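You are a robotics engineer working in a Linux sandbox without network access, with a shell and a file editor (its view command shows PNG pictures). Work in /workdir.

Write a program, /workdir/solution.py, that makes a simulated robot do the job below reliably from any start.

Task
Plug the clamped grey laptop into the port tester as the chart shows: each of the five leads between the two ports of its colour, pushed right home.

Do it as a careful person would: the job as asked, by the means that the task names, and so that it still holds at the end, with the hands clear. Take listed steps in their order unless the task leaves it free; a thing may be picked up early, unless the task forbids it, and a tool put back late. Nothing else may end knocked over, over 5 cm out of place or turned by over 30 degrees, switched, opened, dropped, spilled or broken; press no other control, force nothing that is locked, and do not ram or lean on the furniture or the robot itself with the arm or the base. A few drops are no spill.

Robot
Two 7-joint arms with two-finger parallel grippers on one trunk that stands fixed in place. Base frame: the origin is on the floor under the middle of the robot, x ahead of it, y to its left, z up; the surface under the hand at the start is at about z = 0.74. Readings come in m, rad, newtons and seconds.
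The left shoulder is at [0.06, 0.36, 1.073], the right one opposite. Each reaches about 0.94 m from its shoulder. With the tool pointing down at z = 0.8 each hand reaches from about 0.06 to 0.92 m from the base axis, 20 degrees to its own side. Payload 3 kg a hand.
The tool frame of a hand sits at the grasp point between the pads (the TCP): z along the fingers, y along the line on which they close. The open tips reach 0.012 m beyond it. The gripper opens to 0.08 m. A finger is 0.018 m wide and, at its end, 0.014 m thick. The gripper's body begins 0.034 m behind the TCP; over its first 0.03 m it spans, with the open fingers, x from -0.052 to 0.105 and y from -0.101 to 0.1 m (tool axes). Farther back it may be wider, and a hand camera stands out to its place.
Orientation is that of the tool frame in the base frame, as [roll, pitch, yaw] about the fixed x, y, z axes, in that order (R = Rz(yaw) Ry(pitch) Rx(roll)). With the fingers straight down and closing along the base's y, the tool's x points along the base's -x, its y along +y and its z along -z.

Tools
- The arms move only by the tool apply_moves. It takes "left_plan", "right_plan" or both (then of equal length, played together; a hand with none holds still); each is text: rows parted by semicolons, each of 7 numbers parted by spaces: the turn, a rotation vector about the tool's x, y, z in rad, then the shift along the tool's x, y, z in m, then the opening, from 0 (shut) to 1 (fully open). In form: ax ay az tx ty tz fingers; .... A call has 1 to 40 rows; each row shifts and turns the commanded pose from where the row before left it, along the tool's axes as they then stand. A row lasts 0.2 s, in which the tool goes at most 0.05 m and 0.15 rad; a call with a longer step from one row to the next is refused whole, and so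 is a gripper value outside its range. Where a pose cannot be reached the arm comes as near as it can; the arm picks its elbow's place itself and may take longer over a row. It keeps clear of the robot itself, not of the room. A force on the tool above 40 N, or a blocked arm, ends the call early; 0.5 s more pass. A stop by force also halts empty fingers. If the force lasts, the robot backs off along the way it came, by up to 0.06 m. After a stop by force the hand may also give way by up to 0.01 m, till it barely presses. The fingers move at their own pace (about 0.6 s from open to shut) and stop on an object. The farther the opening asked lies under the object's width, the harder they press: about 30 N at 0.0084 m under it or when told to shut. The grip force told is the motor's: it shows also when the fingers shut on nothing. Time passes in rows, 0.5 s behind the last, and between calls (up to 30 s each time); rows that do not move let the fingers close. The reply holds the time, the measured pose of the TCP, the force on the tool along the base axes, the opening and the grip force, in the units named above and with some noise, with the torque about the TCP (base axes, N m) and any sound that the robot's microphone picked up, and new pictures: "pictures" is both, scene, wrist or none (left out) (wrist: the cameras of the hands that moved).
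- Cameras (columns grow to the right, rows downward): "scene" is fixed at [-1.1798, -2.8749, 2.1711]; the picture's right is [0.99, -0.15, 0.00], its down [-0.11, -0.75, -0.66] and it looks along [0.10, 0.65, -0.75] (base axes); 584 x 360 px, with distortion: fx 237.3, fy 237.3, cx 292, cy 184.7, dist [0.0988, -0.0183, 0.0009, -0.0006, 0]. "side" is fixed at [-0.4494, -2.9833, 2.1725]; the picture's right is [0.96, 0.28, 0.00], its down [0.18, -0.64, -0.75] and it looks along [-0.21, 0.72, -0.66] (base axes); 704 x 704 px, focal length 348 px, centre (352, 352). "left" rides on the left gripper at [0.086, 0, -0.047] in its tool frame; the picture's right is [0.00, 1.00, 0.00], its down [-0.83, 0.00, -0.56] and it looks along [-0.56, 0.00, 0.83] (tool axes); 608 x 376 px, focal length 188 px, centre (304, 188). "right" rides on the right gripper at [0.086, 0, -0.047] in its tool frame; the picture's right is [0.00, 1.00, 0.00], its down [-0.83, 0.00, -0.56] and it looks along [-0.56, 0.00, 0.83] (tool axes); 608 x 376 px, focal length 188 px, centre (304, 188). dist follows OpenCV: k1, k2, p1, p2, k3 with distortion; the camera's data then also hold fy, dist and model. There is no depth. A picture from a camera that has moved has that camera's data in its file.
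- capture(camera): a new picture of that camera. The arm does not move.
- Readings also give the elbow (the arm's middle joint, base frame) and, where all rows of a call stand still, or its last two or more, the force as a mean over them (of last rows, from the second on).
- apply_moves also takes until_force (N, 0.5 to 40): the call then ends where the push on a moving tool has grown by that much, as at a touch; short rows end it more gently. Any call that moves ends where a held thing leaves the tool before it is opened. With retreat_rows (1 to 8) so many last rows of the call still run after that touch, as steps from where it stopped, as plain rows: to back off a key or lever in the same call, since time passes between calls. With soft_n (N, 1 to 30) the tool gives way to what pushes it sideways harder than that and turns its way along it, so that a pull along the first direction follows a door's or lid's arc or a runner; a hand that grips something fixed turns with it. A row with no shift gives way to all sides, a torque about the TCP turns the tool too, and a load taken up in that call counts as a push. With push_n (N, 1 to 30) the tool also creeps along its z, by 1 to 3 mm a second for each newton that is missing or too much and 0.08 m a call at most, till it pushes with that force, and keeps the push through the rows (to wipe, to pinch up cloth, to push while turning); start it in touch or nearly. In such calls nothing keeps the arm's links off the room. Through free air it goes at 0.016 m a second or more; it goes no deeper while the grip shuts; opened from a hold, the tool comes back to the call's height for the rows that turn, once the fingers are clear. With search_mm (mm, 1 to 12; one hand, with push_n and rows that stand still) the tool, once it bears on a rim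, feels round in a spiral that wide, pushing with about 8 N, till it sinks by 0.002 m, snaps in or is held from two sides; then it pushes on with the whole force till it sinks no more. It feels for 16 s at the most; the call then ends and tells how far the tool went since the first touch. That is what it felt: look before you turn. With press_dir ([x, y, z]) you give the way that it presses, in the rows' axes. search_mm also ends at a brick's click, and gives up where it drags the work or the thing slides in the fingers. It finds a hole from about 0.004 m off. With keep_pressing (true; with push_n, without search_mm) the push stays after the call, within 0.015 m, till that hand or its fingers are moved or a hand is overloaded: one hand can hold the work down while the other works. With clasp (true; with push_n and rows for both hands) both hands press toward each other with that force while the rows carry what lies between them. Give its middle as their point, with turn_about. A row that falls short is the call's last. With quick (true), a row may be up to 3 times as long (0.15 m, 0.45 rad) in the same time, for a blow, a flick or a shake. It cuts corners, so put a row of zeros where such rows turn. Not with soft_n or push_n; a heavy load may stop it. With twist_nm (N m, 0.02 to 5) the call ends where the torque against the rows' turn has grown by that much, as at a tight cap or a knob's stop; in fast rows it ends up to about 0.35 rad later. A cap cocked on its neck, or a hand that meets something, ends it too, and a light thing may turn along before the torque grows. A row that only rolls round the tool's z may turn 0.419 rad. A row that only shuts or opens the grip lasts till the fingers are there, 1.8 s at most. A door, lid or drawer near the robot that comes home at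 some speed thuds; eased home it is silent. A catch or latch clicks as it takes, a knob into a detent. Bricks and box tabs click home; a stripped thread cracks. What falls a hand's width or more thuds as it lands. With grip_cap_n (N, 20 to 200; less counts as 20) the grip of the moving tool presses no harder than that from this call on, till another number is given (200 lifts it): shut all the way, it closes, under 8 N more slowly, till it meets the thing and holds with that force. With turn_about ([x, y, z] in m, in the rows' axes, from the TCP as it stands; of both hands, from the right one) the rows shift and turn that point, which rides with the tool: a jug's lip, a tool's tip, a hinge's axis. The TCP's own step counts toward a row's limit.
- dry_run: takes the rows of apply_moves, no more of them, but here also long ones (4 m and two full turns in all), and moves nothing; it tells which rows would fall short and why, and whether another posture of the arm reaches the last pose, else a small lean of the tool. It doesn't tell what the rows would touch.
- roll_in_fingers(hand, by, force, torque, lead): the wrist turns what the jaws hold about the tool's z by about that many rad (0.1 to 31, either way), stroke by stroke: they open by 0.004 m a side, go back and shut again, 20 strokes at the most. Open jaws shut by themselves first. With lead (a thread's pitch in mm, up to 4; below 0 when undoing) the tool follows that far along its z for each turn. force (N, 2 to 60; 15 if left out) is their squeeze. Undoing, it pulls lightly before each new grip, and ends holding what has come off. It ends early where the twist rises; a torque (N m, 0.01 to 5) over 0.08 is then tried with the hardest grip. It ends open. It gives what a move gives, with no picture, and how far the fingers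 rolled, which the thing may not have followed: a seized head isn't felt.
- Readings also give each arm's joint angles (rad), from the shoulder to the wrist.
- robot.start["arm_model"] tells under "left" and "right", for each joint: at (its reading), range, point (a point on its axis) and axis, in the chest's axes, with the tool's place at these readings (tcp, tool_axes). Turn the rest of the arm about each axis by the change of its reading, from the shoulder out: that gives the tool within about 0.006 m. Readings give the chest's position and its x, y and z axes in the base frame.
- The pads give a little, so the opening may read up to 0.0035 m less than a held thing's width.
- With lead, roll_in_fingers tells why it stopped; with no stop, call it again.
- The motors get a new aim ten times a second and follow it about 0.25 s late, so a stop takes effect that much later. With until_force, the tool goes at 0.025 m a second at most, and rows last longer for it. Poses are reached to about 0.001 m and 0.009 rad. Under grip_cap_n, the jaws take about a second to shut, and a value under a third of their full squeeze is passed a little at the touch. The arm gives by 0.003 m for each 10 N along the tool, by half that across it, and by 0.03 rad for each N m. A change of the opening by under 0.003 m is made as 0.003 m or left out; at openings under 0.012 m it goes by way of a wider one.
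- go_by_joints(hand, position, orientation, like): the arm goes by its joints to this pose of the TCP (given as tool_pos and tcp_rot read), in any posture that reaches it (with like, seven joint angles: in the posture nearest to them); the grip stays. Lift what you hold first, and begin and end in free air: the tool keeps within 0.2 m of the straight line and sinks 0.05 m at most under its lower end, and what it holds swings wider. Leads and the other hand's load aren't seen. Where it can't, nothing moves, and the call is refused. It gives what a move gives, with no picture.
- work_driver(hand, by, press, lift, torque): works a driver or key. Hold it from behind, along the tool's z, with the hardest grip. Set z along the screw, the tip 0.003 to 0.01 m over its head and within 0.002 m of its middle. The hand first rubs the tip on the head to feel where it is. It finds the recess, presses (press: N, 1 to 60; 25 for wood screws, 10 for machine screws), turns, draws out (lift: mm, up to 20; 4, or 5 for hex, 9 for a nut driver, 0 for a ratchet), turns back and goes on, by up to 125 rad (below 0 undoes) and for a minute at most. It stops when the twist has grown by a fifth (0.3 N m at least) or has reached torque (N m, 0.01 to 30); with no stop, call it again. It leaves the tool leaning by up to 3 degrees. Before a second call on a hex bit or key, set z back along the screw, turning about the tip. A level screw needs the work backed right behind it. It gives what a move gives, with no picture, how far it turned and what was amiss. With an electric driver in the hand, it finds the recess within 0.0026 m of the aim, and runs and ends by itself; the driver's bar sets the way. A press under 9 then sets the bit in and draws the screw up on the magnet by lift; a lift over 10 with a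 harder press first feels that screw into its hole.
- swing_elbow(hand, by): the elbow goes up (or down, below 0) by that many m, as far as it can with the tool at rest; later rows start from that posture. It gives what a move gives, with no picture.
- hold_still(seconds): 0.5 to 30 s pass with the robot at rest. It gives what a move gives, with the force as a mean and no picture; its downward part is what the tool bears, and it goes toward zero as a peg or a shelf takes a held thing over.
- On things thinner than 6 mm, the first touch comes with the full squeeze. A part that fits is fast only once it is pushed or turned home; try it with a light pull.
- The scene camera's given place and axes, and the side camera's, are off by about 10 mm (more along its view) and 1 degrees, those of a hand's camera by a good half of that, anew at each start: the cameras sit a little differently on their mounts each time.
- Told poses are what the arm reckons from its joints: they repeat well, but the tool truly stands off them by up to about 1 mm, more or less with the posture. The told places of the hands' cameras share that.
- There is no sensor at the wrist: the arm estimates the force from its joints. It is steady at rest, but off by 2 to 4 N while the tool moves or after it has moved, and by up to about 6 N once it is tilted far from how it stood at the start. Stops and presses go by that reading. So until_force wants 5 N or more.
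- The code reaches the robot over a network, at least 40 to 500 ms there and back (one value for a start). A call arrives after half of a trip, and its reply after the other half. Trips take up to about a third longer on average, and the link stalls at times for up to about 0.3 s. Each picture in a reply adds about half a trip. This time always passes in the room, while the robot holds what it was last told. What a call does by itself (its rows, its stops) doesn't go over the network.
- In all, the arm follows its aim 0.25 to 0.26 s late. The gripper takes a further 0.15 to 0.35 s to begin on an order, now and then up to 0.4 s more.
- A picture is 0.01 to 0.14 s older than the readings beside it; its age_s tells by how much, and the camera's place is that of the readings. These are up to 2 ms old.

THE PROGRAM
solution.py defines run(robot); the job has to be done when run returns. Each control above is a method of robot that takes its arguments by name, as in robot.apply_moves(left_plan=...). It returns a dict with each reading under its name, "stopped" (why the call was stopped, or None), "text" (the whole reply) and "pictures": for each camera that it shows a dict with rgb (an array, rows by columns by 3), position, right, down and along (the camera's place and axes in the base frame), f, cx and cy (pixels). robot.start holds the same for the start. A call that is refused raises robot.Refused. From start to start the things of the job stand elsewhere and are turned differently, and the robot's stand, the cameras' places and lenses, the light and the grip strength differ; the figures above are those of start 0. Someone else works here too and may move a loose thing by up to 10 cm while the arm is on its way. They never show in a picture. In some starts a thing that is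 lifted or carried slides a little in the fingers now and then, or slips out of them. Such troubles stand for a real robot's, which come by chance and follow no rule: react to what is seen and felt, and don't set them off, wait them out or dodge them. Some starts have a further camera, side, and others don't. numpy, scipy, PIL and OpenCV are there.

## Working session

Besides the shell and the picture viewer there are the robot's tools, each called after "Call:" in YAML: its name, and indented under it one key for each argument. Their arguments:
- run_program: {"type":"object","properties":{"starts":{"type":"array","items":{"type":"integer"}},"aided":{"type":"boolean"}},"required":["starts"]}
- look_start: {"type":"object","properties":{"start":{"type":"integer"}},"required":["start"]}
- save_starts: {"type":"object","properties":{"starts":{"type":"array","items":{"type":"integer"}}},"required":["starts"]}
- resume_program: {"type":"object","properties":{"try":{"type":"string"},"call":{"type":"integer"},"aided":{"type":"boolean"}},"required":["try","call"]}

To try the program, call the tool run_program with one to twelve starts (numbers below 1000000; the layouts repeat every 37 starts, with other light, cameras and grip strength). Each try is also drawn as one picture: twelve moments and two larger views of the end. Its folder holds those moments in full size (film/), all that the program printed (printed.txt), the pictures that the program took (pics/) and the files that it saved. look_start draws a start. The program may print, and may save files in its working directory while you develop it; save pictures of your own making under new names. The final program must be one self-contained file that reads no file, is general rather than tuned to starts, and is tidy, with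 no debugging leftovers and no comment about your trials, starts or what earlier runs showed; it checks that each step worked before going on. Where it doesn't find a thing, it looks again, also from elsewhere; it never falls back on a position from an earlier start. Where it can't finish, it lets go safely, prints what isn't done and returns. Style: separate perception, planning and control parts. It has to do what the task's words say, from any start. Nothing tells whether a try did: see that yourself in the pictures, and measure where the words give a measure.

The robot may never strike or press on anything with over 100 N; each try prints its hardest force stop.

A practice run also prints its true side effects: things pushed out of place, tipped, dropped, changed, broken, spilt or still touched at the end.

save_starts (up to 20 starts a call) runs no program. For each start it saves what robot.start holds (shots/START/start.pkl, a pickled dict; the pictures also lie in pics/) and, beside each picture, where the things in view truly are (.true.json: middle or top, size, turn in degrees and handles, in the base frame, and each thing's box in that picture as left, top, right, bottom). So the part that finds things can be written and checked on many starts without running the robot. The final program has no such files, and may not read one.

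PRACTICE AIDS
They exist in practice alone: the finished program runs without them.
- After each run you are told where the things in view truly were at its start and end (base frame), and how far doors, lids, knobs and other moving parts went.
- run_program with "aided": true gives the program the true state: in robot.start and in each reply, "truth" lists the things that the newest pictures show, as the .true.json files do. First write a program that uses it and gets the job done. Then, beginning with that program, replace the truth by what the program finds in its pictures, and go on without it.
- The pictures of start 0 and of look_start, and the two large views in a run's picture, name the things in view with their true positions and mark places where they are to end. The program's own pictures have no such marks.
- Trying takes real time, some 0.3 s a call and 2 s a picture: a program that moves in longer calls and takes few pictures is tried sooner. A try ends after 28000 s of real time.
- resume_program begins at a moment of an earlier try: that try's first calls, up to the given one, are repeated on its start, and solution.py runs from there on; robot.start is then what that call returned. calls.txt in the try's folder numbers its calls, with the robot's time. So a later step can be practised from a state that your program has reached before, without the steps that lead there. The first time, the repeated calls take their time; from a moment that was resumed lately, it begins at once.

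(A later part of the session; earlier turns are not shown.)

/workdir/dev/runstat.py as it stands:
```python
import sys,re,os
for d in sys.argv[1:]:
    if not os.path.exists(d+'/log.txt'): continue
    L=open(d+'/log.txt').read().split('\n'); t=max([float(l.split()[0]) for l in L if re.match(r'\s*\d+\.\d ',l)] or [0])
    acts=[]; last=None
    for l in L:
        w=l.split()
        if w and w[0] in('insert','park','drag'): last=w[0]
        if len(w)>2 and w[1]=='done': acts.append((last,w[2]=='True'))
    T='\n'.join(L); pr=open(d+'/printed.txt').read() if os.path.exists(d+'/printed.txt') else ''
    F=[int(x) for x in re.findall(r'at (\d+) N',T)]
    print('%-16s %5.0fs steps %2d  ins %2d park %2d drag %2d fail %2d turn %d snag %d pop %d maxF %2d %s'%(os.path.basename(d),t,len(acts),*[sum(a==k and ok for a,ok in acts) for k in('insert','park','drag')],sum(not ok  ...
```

Call:
run_program:
  starts: [13,32,23,24,25,27,29,30,31,33,34,35]
  aided: true

```text
start 13: the program ran to its end; ended at 1369 s after 615 calls; force stops 0; side effects: none; picture: runs/034_start13/film.png
truly, at the start (base frame, m): yellow power lead middle [0.581, 0.169, 0.743]; yellow power plug middle [0.662, 0.053, 0.745], turned -153.0 degrees; yellow power plug middle [0.628, 0.036, 0.745], turned -153.0 degrees; blue network lead middle [0.694, -0.125, 0.794]; blue network plug middle [0.683, -0.014, 0.747], turned 29.0 degrees; blue network plug middle [0.65, -0.032, 0.747], turned 29.0 degrees; red screen lead middle [0.452, 0.191, 0.743]; red screen plug middle [0.513, 0.065, 0.745], turned -162.0 degrees; red screen plug middle [0.476, 0.053, 0.745], turned -162.0 degrees; white data lead middle [0.547, -0.3, 0.743]; white data plug middle [0.492, -0.171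, 0.745], turned 31.0 degrees; white data plug middle [0.459, -0.19, 0.745], turned 31.0 degrees; green sound lead middle [0.494, 0.133, 0.744]; green sound plug middle [0.564, 0.011, 0.745], turned -157.0 degrees; green sound plug middle [0.529, -0.004, 0.745], turned -157.0 degrees; port test chart middle [0.885, -0.235, 0.873], turned -91.0 degrees
truly, at the end (base frame, m): yellow power lead middle [0.567, 0.017, 0.766]; yellow power plug middle [0.663, 0.21, 0.791], turned -88.0 degrees; yellow power plug middle [0.664, -0.138, 0.791], turned -91.0 degrees; blue network lead middle [0.556, 0.042, 0.758]; blue network plug middle [0.666, -0.096, 0.792], turned 90.0 degrees; blue network plug middle [0.666, 0.168, 0.792], turned -89.0 degrees; red screen lead middle [0.584, -0.067, 0.775]; red screen plug middle [0.663, 0.126, 0.792], turned -89.0 degrees; red screen plug middle [0.663, -0.263, 0.792], turned -91.0 degrees; white data lead middle [0.546, -0.051, 0.769]; white data plug middle [0.663, -0.18, 0.793], turned -90.0 degrees; white data plug middle [0.663, 0.084, 0.792], turned -90.0 degrees; green sound lead middle [0.547, -0.074, 0.761]; green sound plug middle [0.667, 0.042, 0.792], turned -90.0 degrees; green sound plug middle [0.667, -0.222, 0.792], turned -90.0 degrees

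start 32: the program ran to its end; ended at 1825 s after 854 calls; force stops 0; side effects: none; picture: runs/034_start32/film.png
truly, at the start (base frame, m): yellow power lead middle [0.457, 0.131, 0.746]; yellow power plug middle [0.567, 0.034, 0.746], turned -132.0 degrees; yellow power plug middle [0.527, 0.018, 0.747], turned -136.0 degrees; blue network lead middle [0.723, -0.083, 0.806]; blue network plug middle [0.649, -0.009, 0.747], turned 34.0 degrees; blue network plug middle [0.617, -0.03, 0.747], turned 34.0 degrees; red screen lead middle [0.525, 0.067, 0.743]; red screen plug middle [0.463, -0.058, 0.745], turned 147.0 degrees; red screen plug middle [0.431, -0.038, 0.745], turned 145.0 degrees; white data lead middle [0.466, -0.27, 0.743]; white data plug middle [0.461, -0.13, 0.745], turned 10.0 degrees; green sound lead middle [0.398, 0.246, 0.743]; port test chart middle [0.847, -0.225, 0.873], turned -90.0 degrees
truly, at the end (base frame, m): yellow power lead middle [0.512, 0.048, 0.769]; yellow power plug middle [0.614, 0.21, 0.792], turned -89.0 degrees; yellow power plug middle [0.613, -0.137, 0.792], turned -92.0 degrees; blue network lead middle [0.503, 0.036, 0.765]; blue network plug middle [0.616, -0.096, 0.792], turned -91.0 degrees; blue network plug middle [0.616, 0.168, 0.792], turned -89.0 degrees; red screen lead middle [0.529, -0.064, 0.772]; red screen plug middle [0.613, 0.126, 0.792], turned -89.0 degrees; red screen plug middle [0.613, -0.263, 0.793], turned -92.0 degrees; white data lead middle [0.501, -0.064, 0.763]; white data plug middle [0.613, -0.18, 0.792], turned -90.0 degrees; white data plug middle [0.613, 0.084, 0.792], turned -89.0 degrees; green sound lead middle [0.498, -0.086, 0.764]; green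 sound plug middle [0.617, 0.042, 0.792], turned -90.0 degrees; green sound plug middle [0.617, -0.222, 0.792], turned -90.0 degrees

start 23: the program ran to its end; ended at 1127 s after 522 calls; force stops 0; side effects: none; picture: runs/034_start23/film.png
truly, at the start (base frame, m): yellow power lead middle [0.472, 0.31, 0.743]; yellow power plug middle [0.561, 0.195, 0.745], turned -150.0 degrees; yellow power plug middle [0.533, 0.19, 0.745], turned -144.0 degrees; blue network lead middle [0.523, -0.024, 0.743]; blue network plug middle [0.622, 0.078, 0.747], turned -36.0 degrees; blue network plug middle [0.592, 0.101, 0.747], turned -36.0 degrees; red screen lead middle [0.442, 0.184, 0.743]; red screen plug middle [0.466, 0.047, 0.745], turned -180.0 degrees; red screen plug middle [0.428, 0.044, 0.745], turned 179.0 degrees; white data lead middle [0.427, -0.19, 0.743]; port test chart middle [0.84, -0.126, 0.873], turned -91.0 degrees
truly, at the end (base frame, m): yellow power lead middle [0.514, 0.137, 0.767]; yellow power plug middle [0.613, 0.31, 0.792], turned -89.0 degrees; yellow power plug middle [0.614, -0.037, 0.792], turned -91.0 degrees; blue network lead middle [0.496, 0.134, 0.763]; blue network plug middle [0.616, 0.004, 0.792], turned -91.0 degrees; blue network plug middle [0.616, 0.268, 0.792], turned -88.0 degrees; red screen lead middle [0.526, 0.032, 0.776]; red screen plug middle [0.613, 0.226, 0.792], turned -90.0 degrees; red screen plug middle [0.613, -0.164, 0.793], turned -90.0 degrees; white data lead middle [0.529, 0.026, 0.781]; white data plug middle [0.613, -0.08, 0.793], turned 90.0 degrees; white data plug middle [0.613, 0.184, 0.792], turned -90.0 degrees; green sound lead middle [0.511, 0.024, 0.768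]; green sound plug middle [0.617, 0.142, 0.792], turned -90.0 degrees; green sound plug middle [0.617, -0.121, 0.792], turned -91.0 degrees

start 24: the program ran to its end; ended at 1066 s after 514 calls; force stops 0; side effects: none; picture: runs/034_start24/film.png
truly, at the start (base frame, m): yellow power lead middle [0.596, 0.259, 0.743]; yellow power plug middle [0.643, 0.126, 0.745], turned -168.0 degrees; yellow power plug middle [0.606, 0.118, 0.745], turned -168.0 degrees; blue network lead middle [0.561, -0.222, 0.743]; blue network plug middle [0.589, -0.079, 0.747], turned -7.0 degrees; blue network plug middle [0.563, -0.084, 0.747], turned -5.0 degrees; red screen lead middle [0.417, 0.305, 0.743]; red screen plug middle [0.516, 0.201, 0.745], turned -147.0 degrees; red screen plug middle [0.482, 0.184, 0.745], turned -148.0 degrees; white data lead middle [0.506, -0.088, 0.743]; white data plug middle [0.516, 0.052, 0.745], turned 4.0 degrees; white data plug middle [0.478, 0.051, 0.745], turned 6.0 degrees; green sound lead middle [0.355, 0.324, 0.73]; green sound plug middle [0.426, 0.206, 0.745], turned -144.0 degrees; green sound plug middle [0.392, 0.187, 0.745], turned 118.0 degrees
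truly, at the end (base frame, m): yellow power lead middle [0.564, 0.135, 0.765]; yellow power plug middle [0.663, 0.31, 0.792], turned -88.0 degrees; yellow power plug middle [0.664, -0.038, 0.792], turned -90.0 degrees; blue network lead middle [0.606, 0.144, 0.785]; blue network plug middle [0.666, 0.004, 0.792], turned 89.0 degrees; blue network plug middle [0.666, 0.268, 0.792], turned -91.0 degrees; red screen lead middle [0.579, 0.033, 0.777]; red screen plug middle [0.663, 0.226, 0.792], turned -88.0 degrees; red screen plug middle [0.664, -0.164, 0.792], turned -90.0 degrees; white data lead middle [0.553, 0.039, 0.77]; white data plug middle [0.663, -0.08, 0.791], turned -90.0 degrees; white data plug middle [0.663, 0.183, 0.792], turned 92.0 degrees; green sound lead middle [0.633, 0.058, 0.802]; green sound plug middle [0.667, 0.142, 0.792], turned -90.0 degrees; green sound plug middle [0.667, -0.121, 0.792], turned -91.0 degrees

start 25: the program ran to its end; ended at 896 s after 411 calls; force stops 0; side effects: none; picture: runs/034_start25/film.png
truly, at the start (base frame, m): yellow power lead middle [0.571, 0.126, 0.743]; yellow power plug middle [0.587, -0.014, 0.745], turned 179.0 degrees; yellow power plug middle [0.549, -0.013, 0.745], turned 179.0 degrees; blue network lead middle [0.567, -0.326, 0.743]; blue network plug middle [0.54, -0.186, 0.747], turned 19.0 degrees; blue network plug middle [0.504, -0.198, 0.747], turned 19.0 degrees; red screen lead middle [0.492, 0.169, 0.743]; red screen plug middle [0.46, 0.032, 0.745], turned 159.0 degrees; red screen plug middle [0.424, 0.045, 0.745], turned 159.0 degrees; white data lead middle [0.384, -0.202, 0.743]; white data plug middle [0.459, -0.083, 0.745], turned -24.0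 degrees; white data plug middle [0.425, -0.067, 0.745], turned -24.0 degrees; green sound plug middle [0.371, -0.001, 0.745], turned -174.0 degrees; port test chart middle [0.841, -0.232, 0.873], turned -90.0 degrees
truly, at the end (base frame, m): yellow power lead middle [0.538, 0.042, 0.772]; yellow power plug middle [0.614, 0.21, 0.792], turned -90.0 degrees; yellow power plug middle [0.614, -0.138, 0.792], turned 90.0 degrees; blue network lead middle [0.494, 0.035, 0.768]; blue network plug middle [0.617, -0.096, 0.792], turned -90.0 degrees; blue network plug middle [0.616, 0.168, 0.792], turned -89.0 degrees; red screen lead middle [0.53, -0.069, 0.767]; red screen plug middle [0.613, 0.126, 0.792], turned -89.0 degrees; red screen plug middle [0.613, -0.263, 0.792], turned -93.0 degrees; white data lead middle [0.55, -0.002, 0.779]; white data plug middle [0.613, -0.179, 0.792], turned -90.0 degrees; white data plug middle [0.613, 0.084, 0.793], turned -90.0 degrees; green sound lead middle [0.497, -0.087, 0.764]; green sound plug middle [0.617, 0.042, 0.792], turned -90.0 degrees; green sound plug middle [0.617, -0.222, 0.792], turned -90.0 degrees

start 27: the program ran to its end; ended at 943 s after 465 calls; force stops 0; side effects: none; picture: runs/034_start27/film.png
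truly, at the start (base frame, m): yellow power lead middle [0.631, 0.229, 0.743]; yellow power plug middle [0.668, 0.094, 0.745], turned -173.0 degrees; yellow power plug middle [0.63, 0.089, 0.745], turned -173.0 degrees; blue network lead middle [0.689, -0.101, 0.743]; blue network plug middle [0.724, 0.033, 0.747], turned 32.0 degrees; blue network plug middle [0.691, 0.013, 0.747], turned 32.0 degrees; red screen lead middle [0.532, 0.277, 0.743]; red screen plug middle [0.57, 0.136, 0.745], turned -168.0 degrees; red screen plug middle [0.532, 0.143, 0.745], turned -170.0 degrees; white data lead middle [0.516, -0.188, 0.743]; white data plug middle [0.513, -0.047, 0.745], turned 9.0 degrees; white data plug middle [0.475, -0.053, 0.745], turned 9.0 degrees; green sound lead middle [0.468, 0.233, 0.742]; green sound plug middle [0.477, 0.092, 0.745], turned 177.0 degrees; green sound plug middle [0.437, 0.092, 0.745], turned 174.0 degrees; port test chart middle [0.936, -0.181, 0.873], turned -91.0 degrees
truly, at the end (base frame, m): yellow power lead middle [0.615, 0.087, 0.766]; yellow power plug middle [0.714, 0.26, 0.792], turned -89.0 degrees; yellow power plug middle [0.714, -0.088, 0.792], turned -91.0 degrees; blue network lead middle [0.604, 0.093, 0.761]; blue network plug middle [0.716, -0.045, 0.792], turned -90.0 degrees; blue network plug middle [0.716, 0.218, 0.792], turned -90.0 degrees; red screen lead middle [0.641, -0.021, 0.786]; red screen plug middle [0.713, 0.176, 0.792], turned 91.0 degrees; red screen plug middle [0.714, -0.214, 0.792], turned -90.0 degrees; white data lead middle [0.594, 0.002, 0.765]; white data plug middle [0.713, -0.129, 0.792], turned -91.0 degrees; white data plug middle [0.713, 0.134, 0.792], turned -89.0 degrees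; green sound lead middle [0.596, -0.04, 0.767]; green sound plug middle [0.717, 0.092, 0.792], turned -90.0 degrees; green sound plug middle [0.717, -0.172, 0.792], turned -90.0 degrees

start 29: the program ran to its end; ended at 1461 s after 597 calls; force stops 0; side effects: none; picture: runs/034_start29/film.png
truly, at the start (base frame, m): yellow power lead middle [0.531, 0.19, 0.745]; yellow power plug middle [0.54, 0.05, 0.745], turned 175.0 degrees; yellow power plug middle [0.501, 0.052, 0.745], turned 173.0 degrees; blue network lead middle [0.533, -0.263, 0.744]; blue network plug middle [0.511, -0.122, 0.747], turned 16.0 degrees; blue network plug middle [0.475, -0.133, 0.747], turned 17.0 degrees; red screen lead middle [0.511, 0.089, 0.744]; red screen plug middle [0.511, -0.049, 0.745], turned -178.0 degrees; red screen plug middle [0.474, -0.046, 0.745], turned 171.0 degrees; white data lead middle [0.469, -0.244, 0.743]; white data plug middle [0.417, -0.115, 0.745], turned 22.0 degrees; port test chart middle [0.797, -0.225, 0.873], turned -90.0 degrees
truly, at the end (base frame, m): yellow power lead middle [0.465, 0.036, 0.767]; yellow power plug middle [0.564, 0.21, 0.792], turned -90.0 degrees; yellow power plug middle [0.564, -0.138, 0.792], turned -90.0 degrees; blue network lead middle [0.444, 0.033, 0.769]; blue network plug middle [0.566, 0.168, 0.792], turned 91.0 degrees; blue network plug middle [0.566, -0.096, 0.792], turned 90.0 degrees; red screen lead middle [0.489, -0.062, 0.761]; red screen plug middle [0.563, 0.126, 0.792], turned -90.0 degrees; red screen plug middle [0.563, -0.263, 0.792], turned -93.0 degrees; white data lead middle [0.464, -0.029, 0.768]; white data plug middle [0.563, -0.179, 0.791], turned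 -90.0 degrees; white data plug middle [0.563, 0.084, 0.792], turned 90.0 degrees; green sound lead middle [0.447, -0.076, 0.771]; green sound plug middle [0.567, 0.042, 0.792], turned -90.0 degrees; green sound plug middle [0.567, -0.222, 0.792], turned -57.0 degrees

start 30: the program ran to its end; ended at 960 s after 378 calls; force stops 0; side effects: none; picture: runs/034_start30/film.png
truly, at the start (base frame, m): yellow power lead middle [0.694, 0.254, 0.743]; yellow power plug middle [0.661, 0.117, 0.745], turned 159.0 degrees; yellow power plug middle [0.625, 0.131, 0.745], turned 159.0 degrees; blue network lead middle [0.672, -0.27, 0.743]; blue network plug middle [0.62, -0.138, 0.747], turned 29.0 degrees; blue network plug middle [0.587, -0.156, 0.747], turned 29.0 degrees; red screen lead middle [0.565, 0.279, 0.743]; red screen plug middle [0.561, 0.138, 0.745], turned 171.0 degrees; red screen plug middle [0.523, 0.144, 0.745], turned 171.0 degrees; white data lead middle [0.465, -0.291, 0.743]; white data plug middle [0.512, -0.158, 0.745], turned -12.0 degrees; white data plug middle [0.474, -0.151, 0.745], turned -12.0 degrees; green sound lead middle [0.392, 0.164, 0.729]; green sound plug middle [0.474, 0.051, 0.745], turned -150.0 degrees; green sound plug middle [0.442, 0.032, 0.745], turned -151.0 degrees; port test chart middle [0.944, -0.177, 0.873], turned -89.0 degrees
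truly, at the end (base frame, m): yellow power lead middle [0.616, 0.088, 0.764]; yellow power plug middle [0.714, 0.26, 0.792], turned -90.0 degrees; yellow power plug middle [0.713, -0.087, 0.792], turned -91.0 degrees; blue network lead middle [0.598, 0.082, 0.764]; blue network plug middle [0.716, -0.046, 0.792], turned -90.0 degrees; blue network plug middle [0.716, 0.218, 0.792], turned -90.0 degrees; red screen lead middle [0.658, -0.016, 0.784]; red screen plug middle [0.713, 0.176, 0.792], turned -90.0 degrees; red screen plug middle [0.713, -0.213, 0.792], turned -92.0 degrees; white data lead middle [0.596, 0.002, 0.763]; white data plug middle [0.713, -0.129, 0.792], turned -90.0 degrees; white data plug middle [0.713, 0.134, 0.792], turned -90.0 degrees; green sound lead middle [0.62, -0.024, 0.789]; green sound plug middle [0.717, 0.092, 0.792], turned -90.0 degrees; green sound plug middle [0.717, -0.172, 0.792], turned -71.0 degrees

start 31: the program ran to its end; ended at 1956 s after 908 calls; force stops 3, the hardest at 53 N; side effects: none; picture: runs/034_start31/film.png
truly, at the start (base frame, m): yellow power lead middle [0.632, 0.172, 0.744]; yellow power plug middle [0.671, 0.035, 0.745], turned -173.0 degrees; yellow power plug middle [0.632, 0.033, 0.745], turned -175.0 degrees; blue network lead middle [0.668, -0.273, 0.743]; blue network plug middle [0.687, -0.132, 0.747], turned 0.0 degrees; blue network plug middle [0.649, -0.132, 0.747], turned 0.0 degrees; red screen lead middle [0.532, 0.135, 0.744]; red screen plug middle [0.582, 0.005, 0.745], turned -169.0 degrees; red screen plug middle [0.544, -0.006, 0.745], turned -166.0 degrees; white data lead middle [0.545, -0.238, 0.743]; white data plug middle [0.512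, -0.101, 0.745], turned 21.0 degrees; white data plug middle [0.477, -0.115, 0.745], turned 21.0 degrees; green sound lead middle [0.555, 0.139, 0.744]; green sound plug middle [0.489, 0.013, 0.745], turned 152.0 degrees; green sound plug middle [0.461, 0.032, 0.745], turned 146.0 degrees
truly, at the end (base frame, m): yellow power lead middle [0.619, 0.042, 0.765]; yellow power plug middle [0.714, 0.21, 0.792], turned -89.0 degrees; yellow power plug middle [0.714, -0.137, 0.792], turned -92.0 degrees; blue network lead middle [0.607, 0.031, 0.778]; blue network plug middle [0.716, -0.095, 0.792], turned -91.0 degrees; blue network plug middle [0.716, 0.168, 0.792], turned 90.0 degrees; red screen lead middle [0.635, -0.071, 0.785]; red screen plug middle [0.713, -0.263, 0.792], turned 86.0 degrees; red screen plug middle [0.713, 0.125, 0.792], turned 93.0 degrees; white data lead middle [0.64, -0.06, 0.781]; white data plug middle [0.713, -0.18, 0.791], turned 91.0 degrees; white data plug middle [0.713, 0.084, 0.792], turned 91.0 degrees; green sound lead middle [0.651, -0.095, 0.794]; green sound plug middle [0.717, 0.042, 0.792], turned -90.0 degrees; green sound plug middle [0.717, -0.222, 0.792], turned -90.0 degrees

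start 33: the program ran to its end; ended at 1012 s after 501 calls; force stops 0; side effects: none; picture: runs/034_start33/film.png
truly, at the start (base frame, m): yellow power lead middle [0.74, 0.158, 0.743]; yellow power plug middle [0.7, 0.023, 0.745], turned 156.0 degrees; yellow power plug middle [0.666, 0.039, 0.745], turned 156.0 degrees; blue network lead middle [0.642, -0.201, 0.743]; blue network plug middle [0.713, -0.078, 0.747], turned -23.0 degrees; blue network plug middle [0.678, -0.063, 0.747], turned -22.0 degrees; red screen lead middle [0.504, 0.087, 0.744]; red screen plug middle [0.514, -0.054, 0.745], turned 178.0 degrees; red screen plug middle [0.479, -0.049, 0.745], turned 180.0 degrees; white data lead middle [0.503, -0.287, 0.742]; white data plug middle [0.59, -0.176, 0.745], turned -30.0 degrees; white data plug middle [0.557, -0.157, 0.745], turned -30.0 degrees; green sound lead middle [0.526, 0.076, 0.744]; green sound plug middle [0.604, -0.041, 0.745], turned -162.0 degrees; green sound plug middle [0.571, -0.062, 0.745], turned -151.0 degrees
truly, at the end (base frame, m): yellow power lead middle [0.732, 0.069, 0.78]; yellow power plug middle [0.764, 0.211, 0.792], turned -91.0 degrees; yellow power plug middle [0.763, -0.137, 0.792], turned -93.0 degrees; blue network lead middle [0.663, 0.006, 0.762]; blue network plug middle [0.766, -0.095, 0.792], turned -91.0 degrees; blue network plug middle [0.766, 0.168, 0.792], turned -90.0 degrees; red screen lead middle [0.709, -0.058, 0.787]; red screen plug middle [0.763, -0.263, 0.792], turned -93.0 degrees; red screen plug middle [0.763, 0.125, 0.792], turned 93.0 degrees; white data lead middle [0.661, -0.049, 0.768]; white data plug middle [0.763, -0.179, 0.792], turned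 -91.0 degrees; white data plug middle [0.763, 0.084, 0.791], turned -90.0 degrees; green sound lead middle [0.701, -0.045, 0.782]; green sound plug middle [0.767, 0.042, 0.792], turned -90.0 degrees; green sound plug middle [0.767, -0.221, 0.792], turned -91.0 degrees

start 34: the program ran to its end; ended at 1215 s after 531 calls; force stops 0; side effects: none; picture: runs/034_start34/film.png
truly, at the start (base frame, m): yellow power lead middle [0.648, 0.188, 0.743]; yellow power plug middle [0.664, 0.048, 0.745], turned 179.0 degrees; yellow power plug middle [0.626, 0.049, 0.745], turned 179.0 degrees; blue network lead middle [0.697, -0.294, 0.743]; blue network plug middle [0.653, -0.157, 0.747], turned 31.0 degrees; blue network plug middle [0.621, -0.177, 0.747], turned 31.0 degrees; red screen lead middle [0.517, 0.088, 0.745]; red screen plug middle [0.555, -0.039, 0.745], turned -155.0 degrees; red screen plug middle [0.521, -0.055, 0.745], turned -155.0 degrees; white data lead middle [0.61, -0.307, 0.743]; white data plug middle [0.552, -0.179, 0.745], turned 32.0 degrees; white data plug middle [0.52, -0.199, 0.745], turned 32.0 degrees; green sound lead middle [0.515, 0.215, 0.742]; green sound plug middle [0.481, 0.076, 0.745], turned 159.0 degrees; green sound plug middle [0.446, 0.09, 0.745], turned 159.0 degrees
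truly, at the end (base frame, m): yellow power lead middle [0.615, 0.036, 0.765]; yellow power plug middle [0.714, 0.21, 0.792], turned -89.0 degrees; yellow power plug middle [0.714, -0.138, 0.792], turned -91.0 degrees; blue network lead middle [0.594, 0.04, 0.763]; blue network plug middle [0.716, -0.096, 0.792], turned -91.0 degrees; blue network plug middle [0.716, 0.168, 0.792], turned -89.0 degrees; red screen lead middle [0.634, -0.061, 0.771]; red screen plug middle [0.713, 0.125, 0.792], turned -88.0 degrees; red screen plug middle [0.713, -0.263, 0.792], turned -92.0 degrees; white data lead middle [0.594, -0.055, 0.766]; white data plug middle [0.713, -0.18, 0.792], turned -90.0 degrees; white data plug middle [0.713, 0.084, 0.792], turned -90.0 degrees; green sound lead middle [0.599, -0.082, 0.768]; green sound plug middle [0.717, 0.042, 0.792], turned -90.0 degrees; green sound plug middle [0.717, -0.222, 0.792], turned -91.0 degrees

start 35: the program ran to its end; ended at 1353 s after 632 calls; force stops 0; side effects: none; picture: runs/034_start35/film.png
truly, at the start (base frame, m): yellow power lead middle [0.718, 0.095, 0.743]; yellow power plug middle [0.645, -0.026, 0.745], turned 141.0 degrees; yellow power plug middle [0.615, -0.002, 0.745], turned 141.0 degrees; blue network lead middle [0.627, -0.314, 0.743]; blue network plug middle [0.663, -0.176, 0.747], turned -7.0 degrees; blue network plug middle [0.625, -0.172, 0.747], turned -7.0 degrees; red screen lead middle [0.436, 0.061, 0.743]; red screen plug middle [0.481, -0.072, 0.745], turned -169.0 degrees; red screen plug middle [0.444, -0.079, 0.745], turned -169.0 degrees; white data lead middle [0.421, -0.287, 0.742]; white data plug middle [0.496, -0.167, 0.745],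 turned -24.0 degrees; white data plug middle [0.461, -0.152, 0.745], turned -24.0 degrees; green sound lead middle [0.544, 0.134, 0.742]; green sound plug middle [0.557, -0.008, 0.745], turned 178.0 degrees; green sound plug middle [0.519, -0.007, 0.745], turned 178.0 degrees; port test chart middle [0.947, -0.225, 0.873], turned -90.0 degrees
truly, at the end (base frame, m): yellow power lead middle [0.615, 0.044, 0.762]; yellow power plug middle [0.714, 0.21, 0.792], turned -90.0 degrees; yellow power plug middle [0.714, -0.137, 0.792], turned -91.0 degrees; blue network lead middle [0.673, 0.044, 0.789]; blue network plug middle [0.716, -0.095, 0.792], turned 88.0 degrees; blue network plug middle [0.716, 0.168, 0.792], turned -90.0 degrees; red screen lead middle [0.628, -0.068, 0.769]; red screen plug middle [0.713, 0.126, 0.792], turned -88.0 degrees; red screen plug middle [0.713, -0.263, 0.792], turned -91.0 degrees; white data lead middle [0.594, -0.048, 0.767]; white data plug middle [0.713, -0.18, 0.792], turned -90.0 degrees; white data plug middle [0.713, 0.084, 0.792], turned -90.0 degrees; green sound lead middle [0.598, -0.102, 0.766]; green sound plug middle [0.717, 0.042, 0.792], turned -90.0 degrees; green sound plug middle [0.717, -0.222, 0.792], turned -90.0 degrees
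```

```bash
cd /workdir; cp -r dev/src dev/src_v6; python3 dev/runstat.py runs/034_*; grep -n -E "STOP|ELB|HEARD|caught|shed|drawn|tried|not reached|Trace" runs/034_*/log.txt | cut -c1-220; cat runs/034_*/printed.txt | head -20
```

```text
034_start13       1346s steps 20  ins 10 park  1 drag  6 fail  3 turn 5 snag 2 pop 0 maxF  0 
034_start23       1105s steps 17  ins 10 park  0 drag  6 fail  1 turn 2 snag 1 pop 0 maxF  0 
034_start24       1045s steps 14  ins 10 park  0 drag  2 fail  2 turn 7 snag 0 pop 0 maxF  0 
034_start25        874s steps 14  ins 10 park  0 drag  2 fail  2 turn 0 snag 0 pop 0 maxF  0 
034_start27        922s steps 15  ins 10 park  2 drag  3 fail  0 turn 3 snag 0 pop 0 maxF  0 
034_start29       1437s steps 17  ins 10 park  0 drag  7 fail  0 turn 5 snag 0 pop 0 maxF  0 
034_start30        934s steps 13  ins 10 park  0 drag  3 fail  0 turn 0 snag 0 pop 0 maxF  0 
034_start31       1935s steps 20  ins 11 park  1 drag  7 fail  1 turn 14 snag 0 pop 0 maxF 53 
034_start32       1803s steps 28  ins 10 park  8 drag  6 fail  4 turn 1 snag 2 pop 0 maxF  0 
034_start33        991s steps 13  ins 10 park  1 drag  1 fail  1 turn 8 snag 0 pop 0 maxF  0 
034_start34       1192s steps 18  ins 10 park  2 drag  5 fail  1 turn 0 snag 0 pop 0 maxF  0 
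034_start35       1332s steps 20  ins 10 park  2 drag  4 fail  4 turn 3 snag 0 pop 0 maxF  0 
runs/034_start24/log.txt:128: 991.2 caught [-3.2 -6.4 -2.2] [-1.5 6.2 14.4] v160
runs/034_start24/log.txt:129:1000.5 shed left -1
runs/034_start24/log.txt:134:1028.0 tried red False
runs/034_start25/log.txt:65: 484.9 caught [-5.1 -1.5 -3.9] [-1.6 15 10.5] v90
runs/034_start25/log.txt:66: 498.0 shed left -1
runs/034_start25/log.txt:95: 721.4 hover not reached None
runs/034_start31/log.txt:42: 328.2 STOP come_down stopped in row 7 (right hand): the force on the tool passed its limit at 40 N (the readings are from after the stop); the commanded pose is now the measured one
runs/034_start31/log.txt:130:1003.0 STOP turn_once stopped in row 7 (right hand): the force on the tool passed its limit at 45 N (the readings are from after the stop); the commanded pose is now the measured one
runs/034_start31/log.txt:131:1005.3 STOP turn_once stopped in row 1 (left hand): the force on the tool passed its limit at 53 N (the readings are from after the stop); the commanded pose is now the measured one
runs/034_start31/log.txt:133:1007.5 HEARD thud
runs/034_start31/log.txt:182:1453.6 shed left -1
runs/034_start31/log.txt:183:1487.8 shed right -1
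runs/034_start31/log.txt:184:1503.8 HEARD pop
runs/034_start31/log.txt:186:1528.2 drawn out red
runs/034_start31/log.txt:204:1666.2 caught [-2.7 0.5 -1.9] [-1.3 -23.6 13.2] v249
runs/034_start31/log.txt:205:1681.7 shed right 1
runs/034_start31/log.txt:206:1690.2 shed right -1
runs/034_start31/log.txt:211:1721.6 tried white False
runs/034_start31/log.txt:213:1742.1 tried red False
runs/034_start31/log.txt:222:1792.3 tried red False
runs/034_start31/log.txt:223:1797.4 caught [-8.9 -0.3 0.1] [-3.4 -23.6 6.7] v262
runs/034_start31/log.txt:224:1812.0 shed right -1
runs/034_start31/log.txt:233:1860.8 tried red False
runs/034_start31/log.txt:234:1865.2 caught [-0.9 0.6 0.6] [-3.3 -23.6 7.2] v271
runs/034_start31/log.txt:235:1880.0 shed right 1
runs/034_start31/log.txt:242:1917.6 tried white False
runs/034_start32/log.txt:113: 906.6 caught [-0.5 0.4 1.8] [-0.8 7 7] v146
runs/034_start32/log.txt:114: 916.1 shed left 1
runs/034_start33/log.txt:125: 900.2 tried blue False
runs/034_start33/log.txt:127: 920.6 tried green False
runs/034_start33/log.txt:136: 972.8 tried blue False
```

```bash
cd /workdir; python3 dev/brief.py runs/034_start31 | cut -c1-200 | head -120
```

```text
== runs/034_start31
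 1 v18 n10 inse yel T r [-.096 .06] h-84 y-57 t.3 c1.2 q0.97 g11.2 sear! OK
 2 v28 n9 inse yel L l [-.054 .054] h-8 y1 t15 c0.3 q0.97 g11.1 sear! OK
 3 v38 n8 drag red L l [-.146 .031] h-79 y-78 t0 c4.7 g2.5 OK
 4 v45 n8 drag red L l [-.149 .077] h-86 y-69 t0 c4.5 g2.5 OK
 5 v52 n8 drag blu T r [-.04 -.105] h90 y86 t0 c5.5 g2.7 OK
 7 v63 n6 drag blu T r [-.181 -.251] h48 y48 t0 c6.7 <STOP come_down at 40 N> g2.6 OK
 9 v74 n6 inse whi T r [-.215 -.075] h106 y106 t0 c7.6 q0.92 g16.3 sear(p10 @-5,0,-2) TURN sear! OK
10 v91 n7 inse whi L l [-.262 -.078] h90 y53 t.3 c1.2 q0.74 g16.0 sear(p6 @-3,1,1) TURN sear! OK
11 v110 n6 inse gre L l [-.24 .041] h-107 y-107 t0 c0.2 q0.97 g9.2(p-1) sear(p3 @-4,1,2) regr(p2 @-4,1,2) firm! OK
12 v122 n5 park gre T l [-.267 .057] h-124 y-124 t0 c3.0 q0.98 g9.2 OK
13 v130 n5 inse gre T r [-.262 .037] h-76 y-58 t0 c2.2 q0.98 g9.2 sear! OK
14 v140 n4 drag blu T r [-.109 -.213] h29 y30 t0 c3.1 g2.7 OK
15 v147 n4 inse blu T r [-.134 -.245] h38 y38 t0 c0.0 q0.98 g14.2 sear! OK
17 v161 n3 inse blu L l [-.097 -.169] h-52 y-25 t.3 c12.4 q0.93 g13.3 TURN <STOP turn_once at 45 N> <STOP turn_once at 53 N> TURN <HEARD thud> TURN FAIL
18 v172 n3 inse blu L l [-.223 -.055] h-163 y-145 t0 c3.1 q0.90 g13.4 TURN sear! OK
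20 v188 n2 drag red L r [-.12 -.064] h-115 y113 t0 c9.4 g2.7(p-22) OK
21 v195 n2 inse red T r [-.213 .011] h-42 y-34 t0 c0.6 q0.99 g20.2(p2) sear(p6 @-4,0,-0) TURN sear! OK
22 v212 n1 drag red L r [-.138 -.013] h-96 y58 t0 c5.2 g2.9(p-23) OK
24 v223 n1 <gaps usual -1.1 y -1.3 (-2.8) b -1.4 (-2.0) w -0.9 (-1.3) g -1.1 (-0.4)> <gaps usual -2.3 y -2.4 (-1.4) b -3.2 (-1.1) r -1.8 (-0.6) w -1.6 (-0.6) g -2.3 (0.1)> <shed left -1> <shed right -
25 v231 n2 inse red L r [-.265 .123] h120 y111 t.3 c1.1 q0.97 g20.2(p-2) sear! OK
27 v245 n1 inse red T r [-.154 -.12] h-45 y-49 t0 c5.7 q0.88 g20.2 sear! <caught [-2.7 0.5 -1.9] [-1.3 -23.6 13.2]> <shed right 1> <shed right -1> OK <gaps usual -1 y -1.0 (-2.8) b -1.3 (-2.0) r -1.0 
```

```bash
cd /workdir; sed -n 36,48p runs/034_start31/log.txt | cut -c1-230; echo ...; sed -n 118,145p runs/034_start31/log.txt | cut -c1-230; echo ...; sed -n 168,250p runs/034_start31/log.txt | cut -c1-230
```

```text
 256.3 grip 0.0027 [0.5 0.4 1.6] pitch 0 {v52 hand 217 -5 p0 ext0}
 270.5 laid 0.0027 stop 9 (right changed by as muc
 280.5 done True {} elbow 0.3724
 290.0 STEP 6 pic 59 r0.93 r0.92 w0.91 w0.89 g0.98 g0.96
 299.4 STEP 7 pic 63 r0.92 r0.91 w0.91 w0.89 g0.97 g0.96 
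     drag blue T right at [-0.181 -0.251] head 48 pitch 0 z 12 yaw 48 tilt 0 open 0.015 cost 0 6.67
 328.2 STOP come_down stopped in row 7 (right hand): the force on the tool passed its limit at 40 N (the readings are from after the stop); the commanded pose is now the measured one
 328.2 down [-0.9 0.2 1.8] stop 7 (right passed its limit  0
 329.6 grip 0.0026 [-0.9 0.3 1.8] pitch 0 {unseen}
 337.4 laid 0.0026 stop 8 (right changed by as muc
 347.3 done True {} elbow 0.361
 356.7 STEP 8 pic 70 r0.93 r0.92 w0.91 w0.89 g0.97 g0.96
 364.5 STEP 9 pic 74 r0.92 r0.91 w0.91 w0.89 g0.96 g0.96 
...
 904.2 grip 0.0142 [0.1 -0.4 1.7] pitch 0 {v148 hand 2 -5 p0 ext0}
 917.8 carried 0.0142 None {v149 hand 3 -5 p0 port -39.9 0.3 1.9 ext0}
 923.9 search [0.9 0.8 -0.2] SNAP {v150 hand 2 -6 p-2 port 1.1 0.3 1.9 ext1}
 933.3 done True {} elbow 0.3662
 941.5 STEP 16 pic 157 b0.92 R0.74 R0.73 
     drag blue L left at [-0.098 -0.169] head -47 pitch -11 z 12 yaw -46 tilt 0 open 0.015 cost 8.32 14.63
 952.1 STEP 17 pic 161 b0.94 R0.74 R0.71 
     insert blue L left at [-0.097 -0.169] head -52 pitch 0 z 14 yaw -25 tilt 0.3 open 0.049 cost 10.44 12.44
 966.0 close up 0.9302 [-1 -2 0]
 970.4 down [0.1 0.1 1.8] None 2.1
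 972.0 grip 0.0133 [0.5 0.1 1.8] pitch 0 {v162 hand 4 -6 p0 ext1}
 997.4 nose 0.0072 0.0133 {v163 hand 7 -7 p9 ext8} j7 -2.658
1003.0 STOP turn_once stopped in row 7 (right hand): the force on the tool passed its limit at 45 N (the readings are from after the stop); the commanded pose is now the measured one
1005.3 STOP turn_once stopped in row 1 (left hand): the force on the tool passed its limit at 53 N (the readings are from after the stop); the commanded pose is now the measured one
1005.3 turned 0.0072 0.025 {v164 hand 11 11 p19 ext17} j7 -1.243
1007.5 HEARD thud
1015.1 nose 0 0.0276 {v165 hand 57 -159 p0 ext1} j7 -2.649
1031.0 done False {} elbow 0.3649
1041.5 STEP 18 pic 172 b0.94 r0.89 r0.81 
     insert blue L left at [-0.223 -0.055] head -163 pitch 0 z 12 yaw -145 tilt 0 open 0.033 cost 0.83 3.08
1055.6 close up 0.899 [-1.3 0.7 0]
1060.2 down [-0.4 0.6 1.9] None -0.9
1061.5 grip 0.0134 [-0.4 0.7 1.9] pitch 0 {v173 hand 3 -4 p0 ext1}
1080.6 nose 0.0072 0.0134 {v174 hand 4 -4 p11 ext10} j7 -2.653
1086.0 turned 0.0072 0.0144 {v175 hand 4 -2 p11 ext9} j7 -1.084
1110.3 carried 0.0143 None {v176 hand 3 -4 p6 port -40.0 -1.4 0.9 ext5}
1117.7 search [1.3 0.5 1.8] SNAP {v177 hand 3 -4 p1 port 2.0 0.6 2.9 ext1}
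1127.1 done True {} elbow 0.314
...
1342.0 done True {} elbow 0.361
1350.1 STEP 22 pic 212 r0.84 
     drag red L right at [-0.138 -0.013] head -96 pitch -24 z 55 yaw 58 tilt 0 open 0.015 cost 0.33 5.16
1366.7 down [-0.8 1 1.4] None 2.1
1368.1 grip 0.0029 [-0.8 1 1.3] pitch -24 {v212 hand 17 -45 p-23 ext17}
1381.3 laid 0.0029 None
1391.2 done True {} elbow 0.3631
1397.5 restored left [0.4 0.5 -0 1.8 0.1 1.1 0.3] True None
1399.0 restored right [0.3 0.4 0 1.9 0.1 1.1 0.2] True None
1402.7 STEP 23 pic 219 R0.69 
     drag red L right at [-0.028 -0.232] head 0 pitch 18 z 12 yaw -28 tilt 0 open 0.015 cost 0 6.15
1411.6 STEP 24 pic 223 r0.71
1424.0 gaps usual -1.1 y -1.3 (-2.8) b -1.4 (-2.0) w -0.9 (-1.3) g -1.1 (-0.4)
1424.0 gaps usual -2.3 y -2.4 (-1.4) b -3.2 (-1.1) r -1.8 (-0.6) w -1.6 (-0.6) g -2.3 (0.1)
1453.6 shed left -1
1487.8 shed right -1
1503.8 HEARD pop
1528.2 laid 0.0202 None
1528.2 drawn out red
1551.0 STEP 25 pic 231 r0.96 r0.95 
     insert red L right at [-0.265 0.123] head 120 pitch -6 z 14 yaw 111 tilt 0.3 open 0.035 cost 0.67 1.05
1560.8 close up 0.9676 [-0.1 2.2 -0.2]
1565.2 down [-0.1 -0.1 1.6] None 4
1566.5 grip 0.0202 [-0.1 -0.1 1.6] pitch -8 {v232 hand 6 -8 p-2 ext1}
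1580.5 carried 0.0202 None {v233 hand 6 -8 p7 port -35.9 -0.3 0.9 ext5}
1595.3 search [-1.1 0.3 2.2] SNAP {v234 hand 6 -7 p-2 port 1.1 0.7 3.9 ext2}
1607.7 done True {} elbow 0.3619
1616.1 STEP 26 pic 241 r0.96 
     drag red T left at [-0.154 -0.12] head -45 pitch 0 z 25 yaw -171 tilt 0 open 0.024 cost 2.78 10.52
1624.2 STEP 27 pic 245 r0.92 
     insert red T right at [-0.154 -0.12] head -45 pitch 0 z 12 yaw -49 tilt 0 open 0.033 cost 5.53 5.74
1635.5 close up 0.8849 [0.7 -0.7 0]
1639.9 down [-1 -0 1.6] None 2
1641.4 grip 0.0202 [-1 -0 1.6] pitch 0 {v246 hand -0 -6 p0 ext0}
1653.3 carried 0.0202 None {v247 hand 1 -6 p0 port -38.4 -0.7 2.9 ext0}
1660.4 search [0.4 0.7 -0.3] SNAP {v248 hand -0 -7 p-1 port -0.4 0.3 1.9 ext1}
1666.2 caught [-2.7 0.5 -1.9] [-1.3 -23.6 13.2] v249
1681.7 shed right 1
1690.2 shed right -1
1696.3 done True {} elbow 0.3491
1704.9 gaps usual -1 y -1.0 (-2.8) b -1.3 (-2.0) r -1.0 (-1.1) w -0.8 (-1.3) g -0.8 (-0.4)
1704.9 gaps usual -3.5 y -3.5 (-1.4) b -4.2 (-1.1) r -1.7 (0.4) w -1.7 (-0.6) g -3.6 (0.1)
1721.6 firm [-1.4 0.8 -2.5] {v252 hand 2 -2 p4 port 0.6 0.3 0.9 ext3}
1721.6 tried white False
1742.1 firm [-2.6 0.8 -1.2] {v253 hand 4 -2 p0 port 0.6 0.3 1.9 ext1}
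1742.1 tried red False
1758.2 gaps usual -1.2 y -1.2 (-2.8) b -1.4 (-2.0) r -1.1 (-1.1) w -0.9 (-1.3) g -1.2 (-0.4)
1758.2 gaps usual -2.8 y -2.8 (-1.4) b -3.7 (-1.1) r -1.7 (-0.6) w -1.9 (-0.6) g -3.8 (0.1)
1774.8 firm [-3 0.7 -1.3] {v256 hand 4 -2 p1 port 0.6 0.3 1.9 ext1}
1784.8 behind [-21.1 -0.2 -2] {v257 hand 21 -2 p2 port -0.4 0.3 0.9 ext2}
1786.1 rock [-20.7 -0.2 -1.5] {v258 hand 21 -2 p1 port -0.4 0.3 1.9 ext2}
1787.8 rock [-21.1 0.1 -2.6] {v259 hand 21 -2 p4 port -0.4 0.3 0.9 ext3}
1789.9 rock [-20.6 0 -0.5] {v260 hand 22 -3 p0 port 0.6 0.3 1.9 ext0}
1792.3 rock [-21.1 0.3 -2.9] {v261 hand 21 -1 p4 port -0.4 0.3 0.9 ext4}
1792.3 tried red False
1797.4 caught [-8.9 -0.3 0.1] [-3.4 -23.6 6.7] v262
1812.0 shed right -1
1826.5 gaps usual -1.4 y -1.4 (-2.8) b -1.6 (-2.0) r -1.5 (-1.1) w -0.9 (-1.3) g -1.2 (-0.4)
1826.5 gaps usual -3.4 y -3.4 (-1.4) b -4.7 (-1.1) r -0.6 (1.4) w -1.8 (-0.6) g -3.5 (0.1)
1843.0 firm [-2 0.4 -3.1] {v265 hand 3 -0 p0 port 0.6 0.3 1.9 ext1}
1853.3 behind [-21.1 0 -1.8] {v266 hand 21 -1 p1 port -0.4 0.3 1.9 ext1}
1854.5 rock [-20.9 0 -1.5] {v267 hand 22 -2 p1 port 0.6 0.3 1.9 ext1}
1856.2 rock [-21 -0.1 -2.4] {v268 hand 21 -2 p3 port -0.4 0.3 0.9 ext2}
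1858.3 rock [-20.6 -0.1 -1.1] {v269 hand 22 -2 p0 port 0.6 0.3 1.9 ext0}
1860.8 rock [-21 -0.1 -3.2] {v270 hand 21 -1 p4 port -0.4 0.3 0.9 ext3}
1860.8 tried red False
1865.2 caught [-0.9 0.6 0.6] [-3.3 -23.6 7.2] v271
1880.0 shed right 1
1899.0 firm [-1.4 0.7 -2.2] {v272 hand 2 -2 p4 port 0.6 0.3 0.9 ext3}
1910.1 behind [-20.3 1.1 -1.4] {v273 hand 21 -3 p3 port 0.6 0.3 0.9 ext2}
1911.3 rock [-20.1 1.3 -1.4] {v274 hand 21 -3 p3 port 0.6 0.3 0.9 ext2}
1913.0 rock [-20 1.3 -1.5] {v275 hand 21 -3 p3 port 0.6 0.3 0.9 ext2}
1915.1 rock [-19.9 1.4 -0.2] {v276 hand 22 -3 p1 port 1.6 0.3 1.9 ext1}
1917.6 rock [-20.1 1.4 -2] {v277 hand 21 -2 p4 port 0.6 0.3 0.9 ext3}
1917.6 tried white False
1935.3 gaps usual -1.1 y -1.3 (-2.8) b -1.6 (-2.0) r -1.1 (-1.1) w -0.7 (-1.3) g -0.9 (-0.4)
1935.3 gaps usual -2.6 y -2.7 (-1.4) b -3.0 (-1.1) r -1.1 (0.4) w -1.6 (-0.6) g -2.6 (0.1)
```

```bash
cd /workdir; cat dev/mont.py; python3 dev/mont.py runs/034_start31 3 0.75 m06 m07 v63 v161 v162 v163 v164 v165 m17
```

```text
import sys,cv2,numpy as np
# usage: mont.py dir cols scale file...
d=sys.argv[1]; cols=int(sys.argv[2]); s=float(sys.argv[3]); ims=[]
for f in sys.argv[4:]:
    name=f
    if f[0]=='v' and f[1:].isdigit(): f='v%03d.png'%int(f[1:])
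    if f[0]=='m' and f[1:].isdigit(): f='map%02d.png'%int(f[1:])
    im=cv2.imread(d+'/'+f)
    if f[0]=='v': im=im[::-1,::-1].copy(); im=np.clip(im*1.4,0,255).astype(np.uint8)
    im=cv2.resize(im,None,fx=s,fy=s,interpolation=cv2.INTER_CUBIC if s>1 else cv2.INTER_AREA)
    cv2.putText(im,name,(5,im.shape[0]-8),0,0.6,(255,255,0),2); ims.append(im)
h=max(i.shape[0] for i in ims); w=max(i.shape[1] for i in ims); rows=-(-len(ims)//cols)
out=np.zeros((rows*h,cols*w,3),np.uint8)
for k,i in enumerate(ims): out[k//cols*h:k//cols*h+i.shape[0],k%cols*w:k%cols*w+i.shape[1]]=i
cv2.imwrite('/workdir/view/a.png',out)
```

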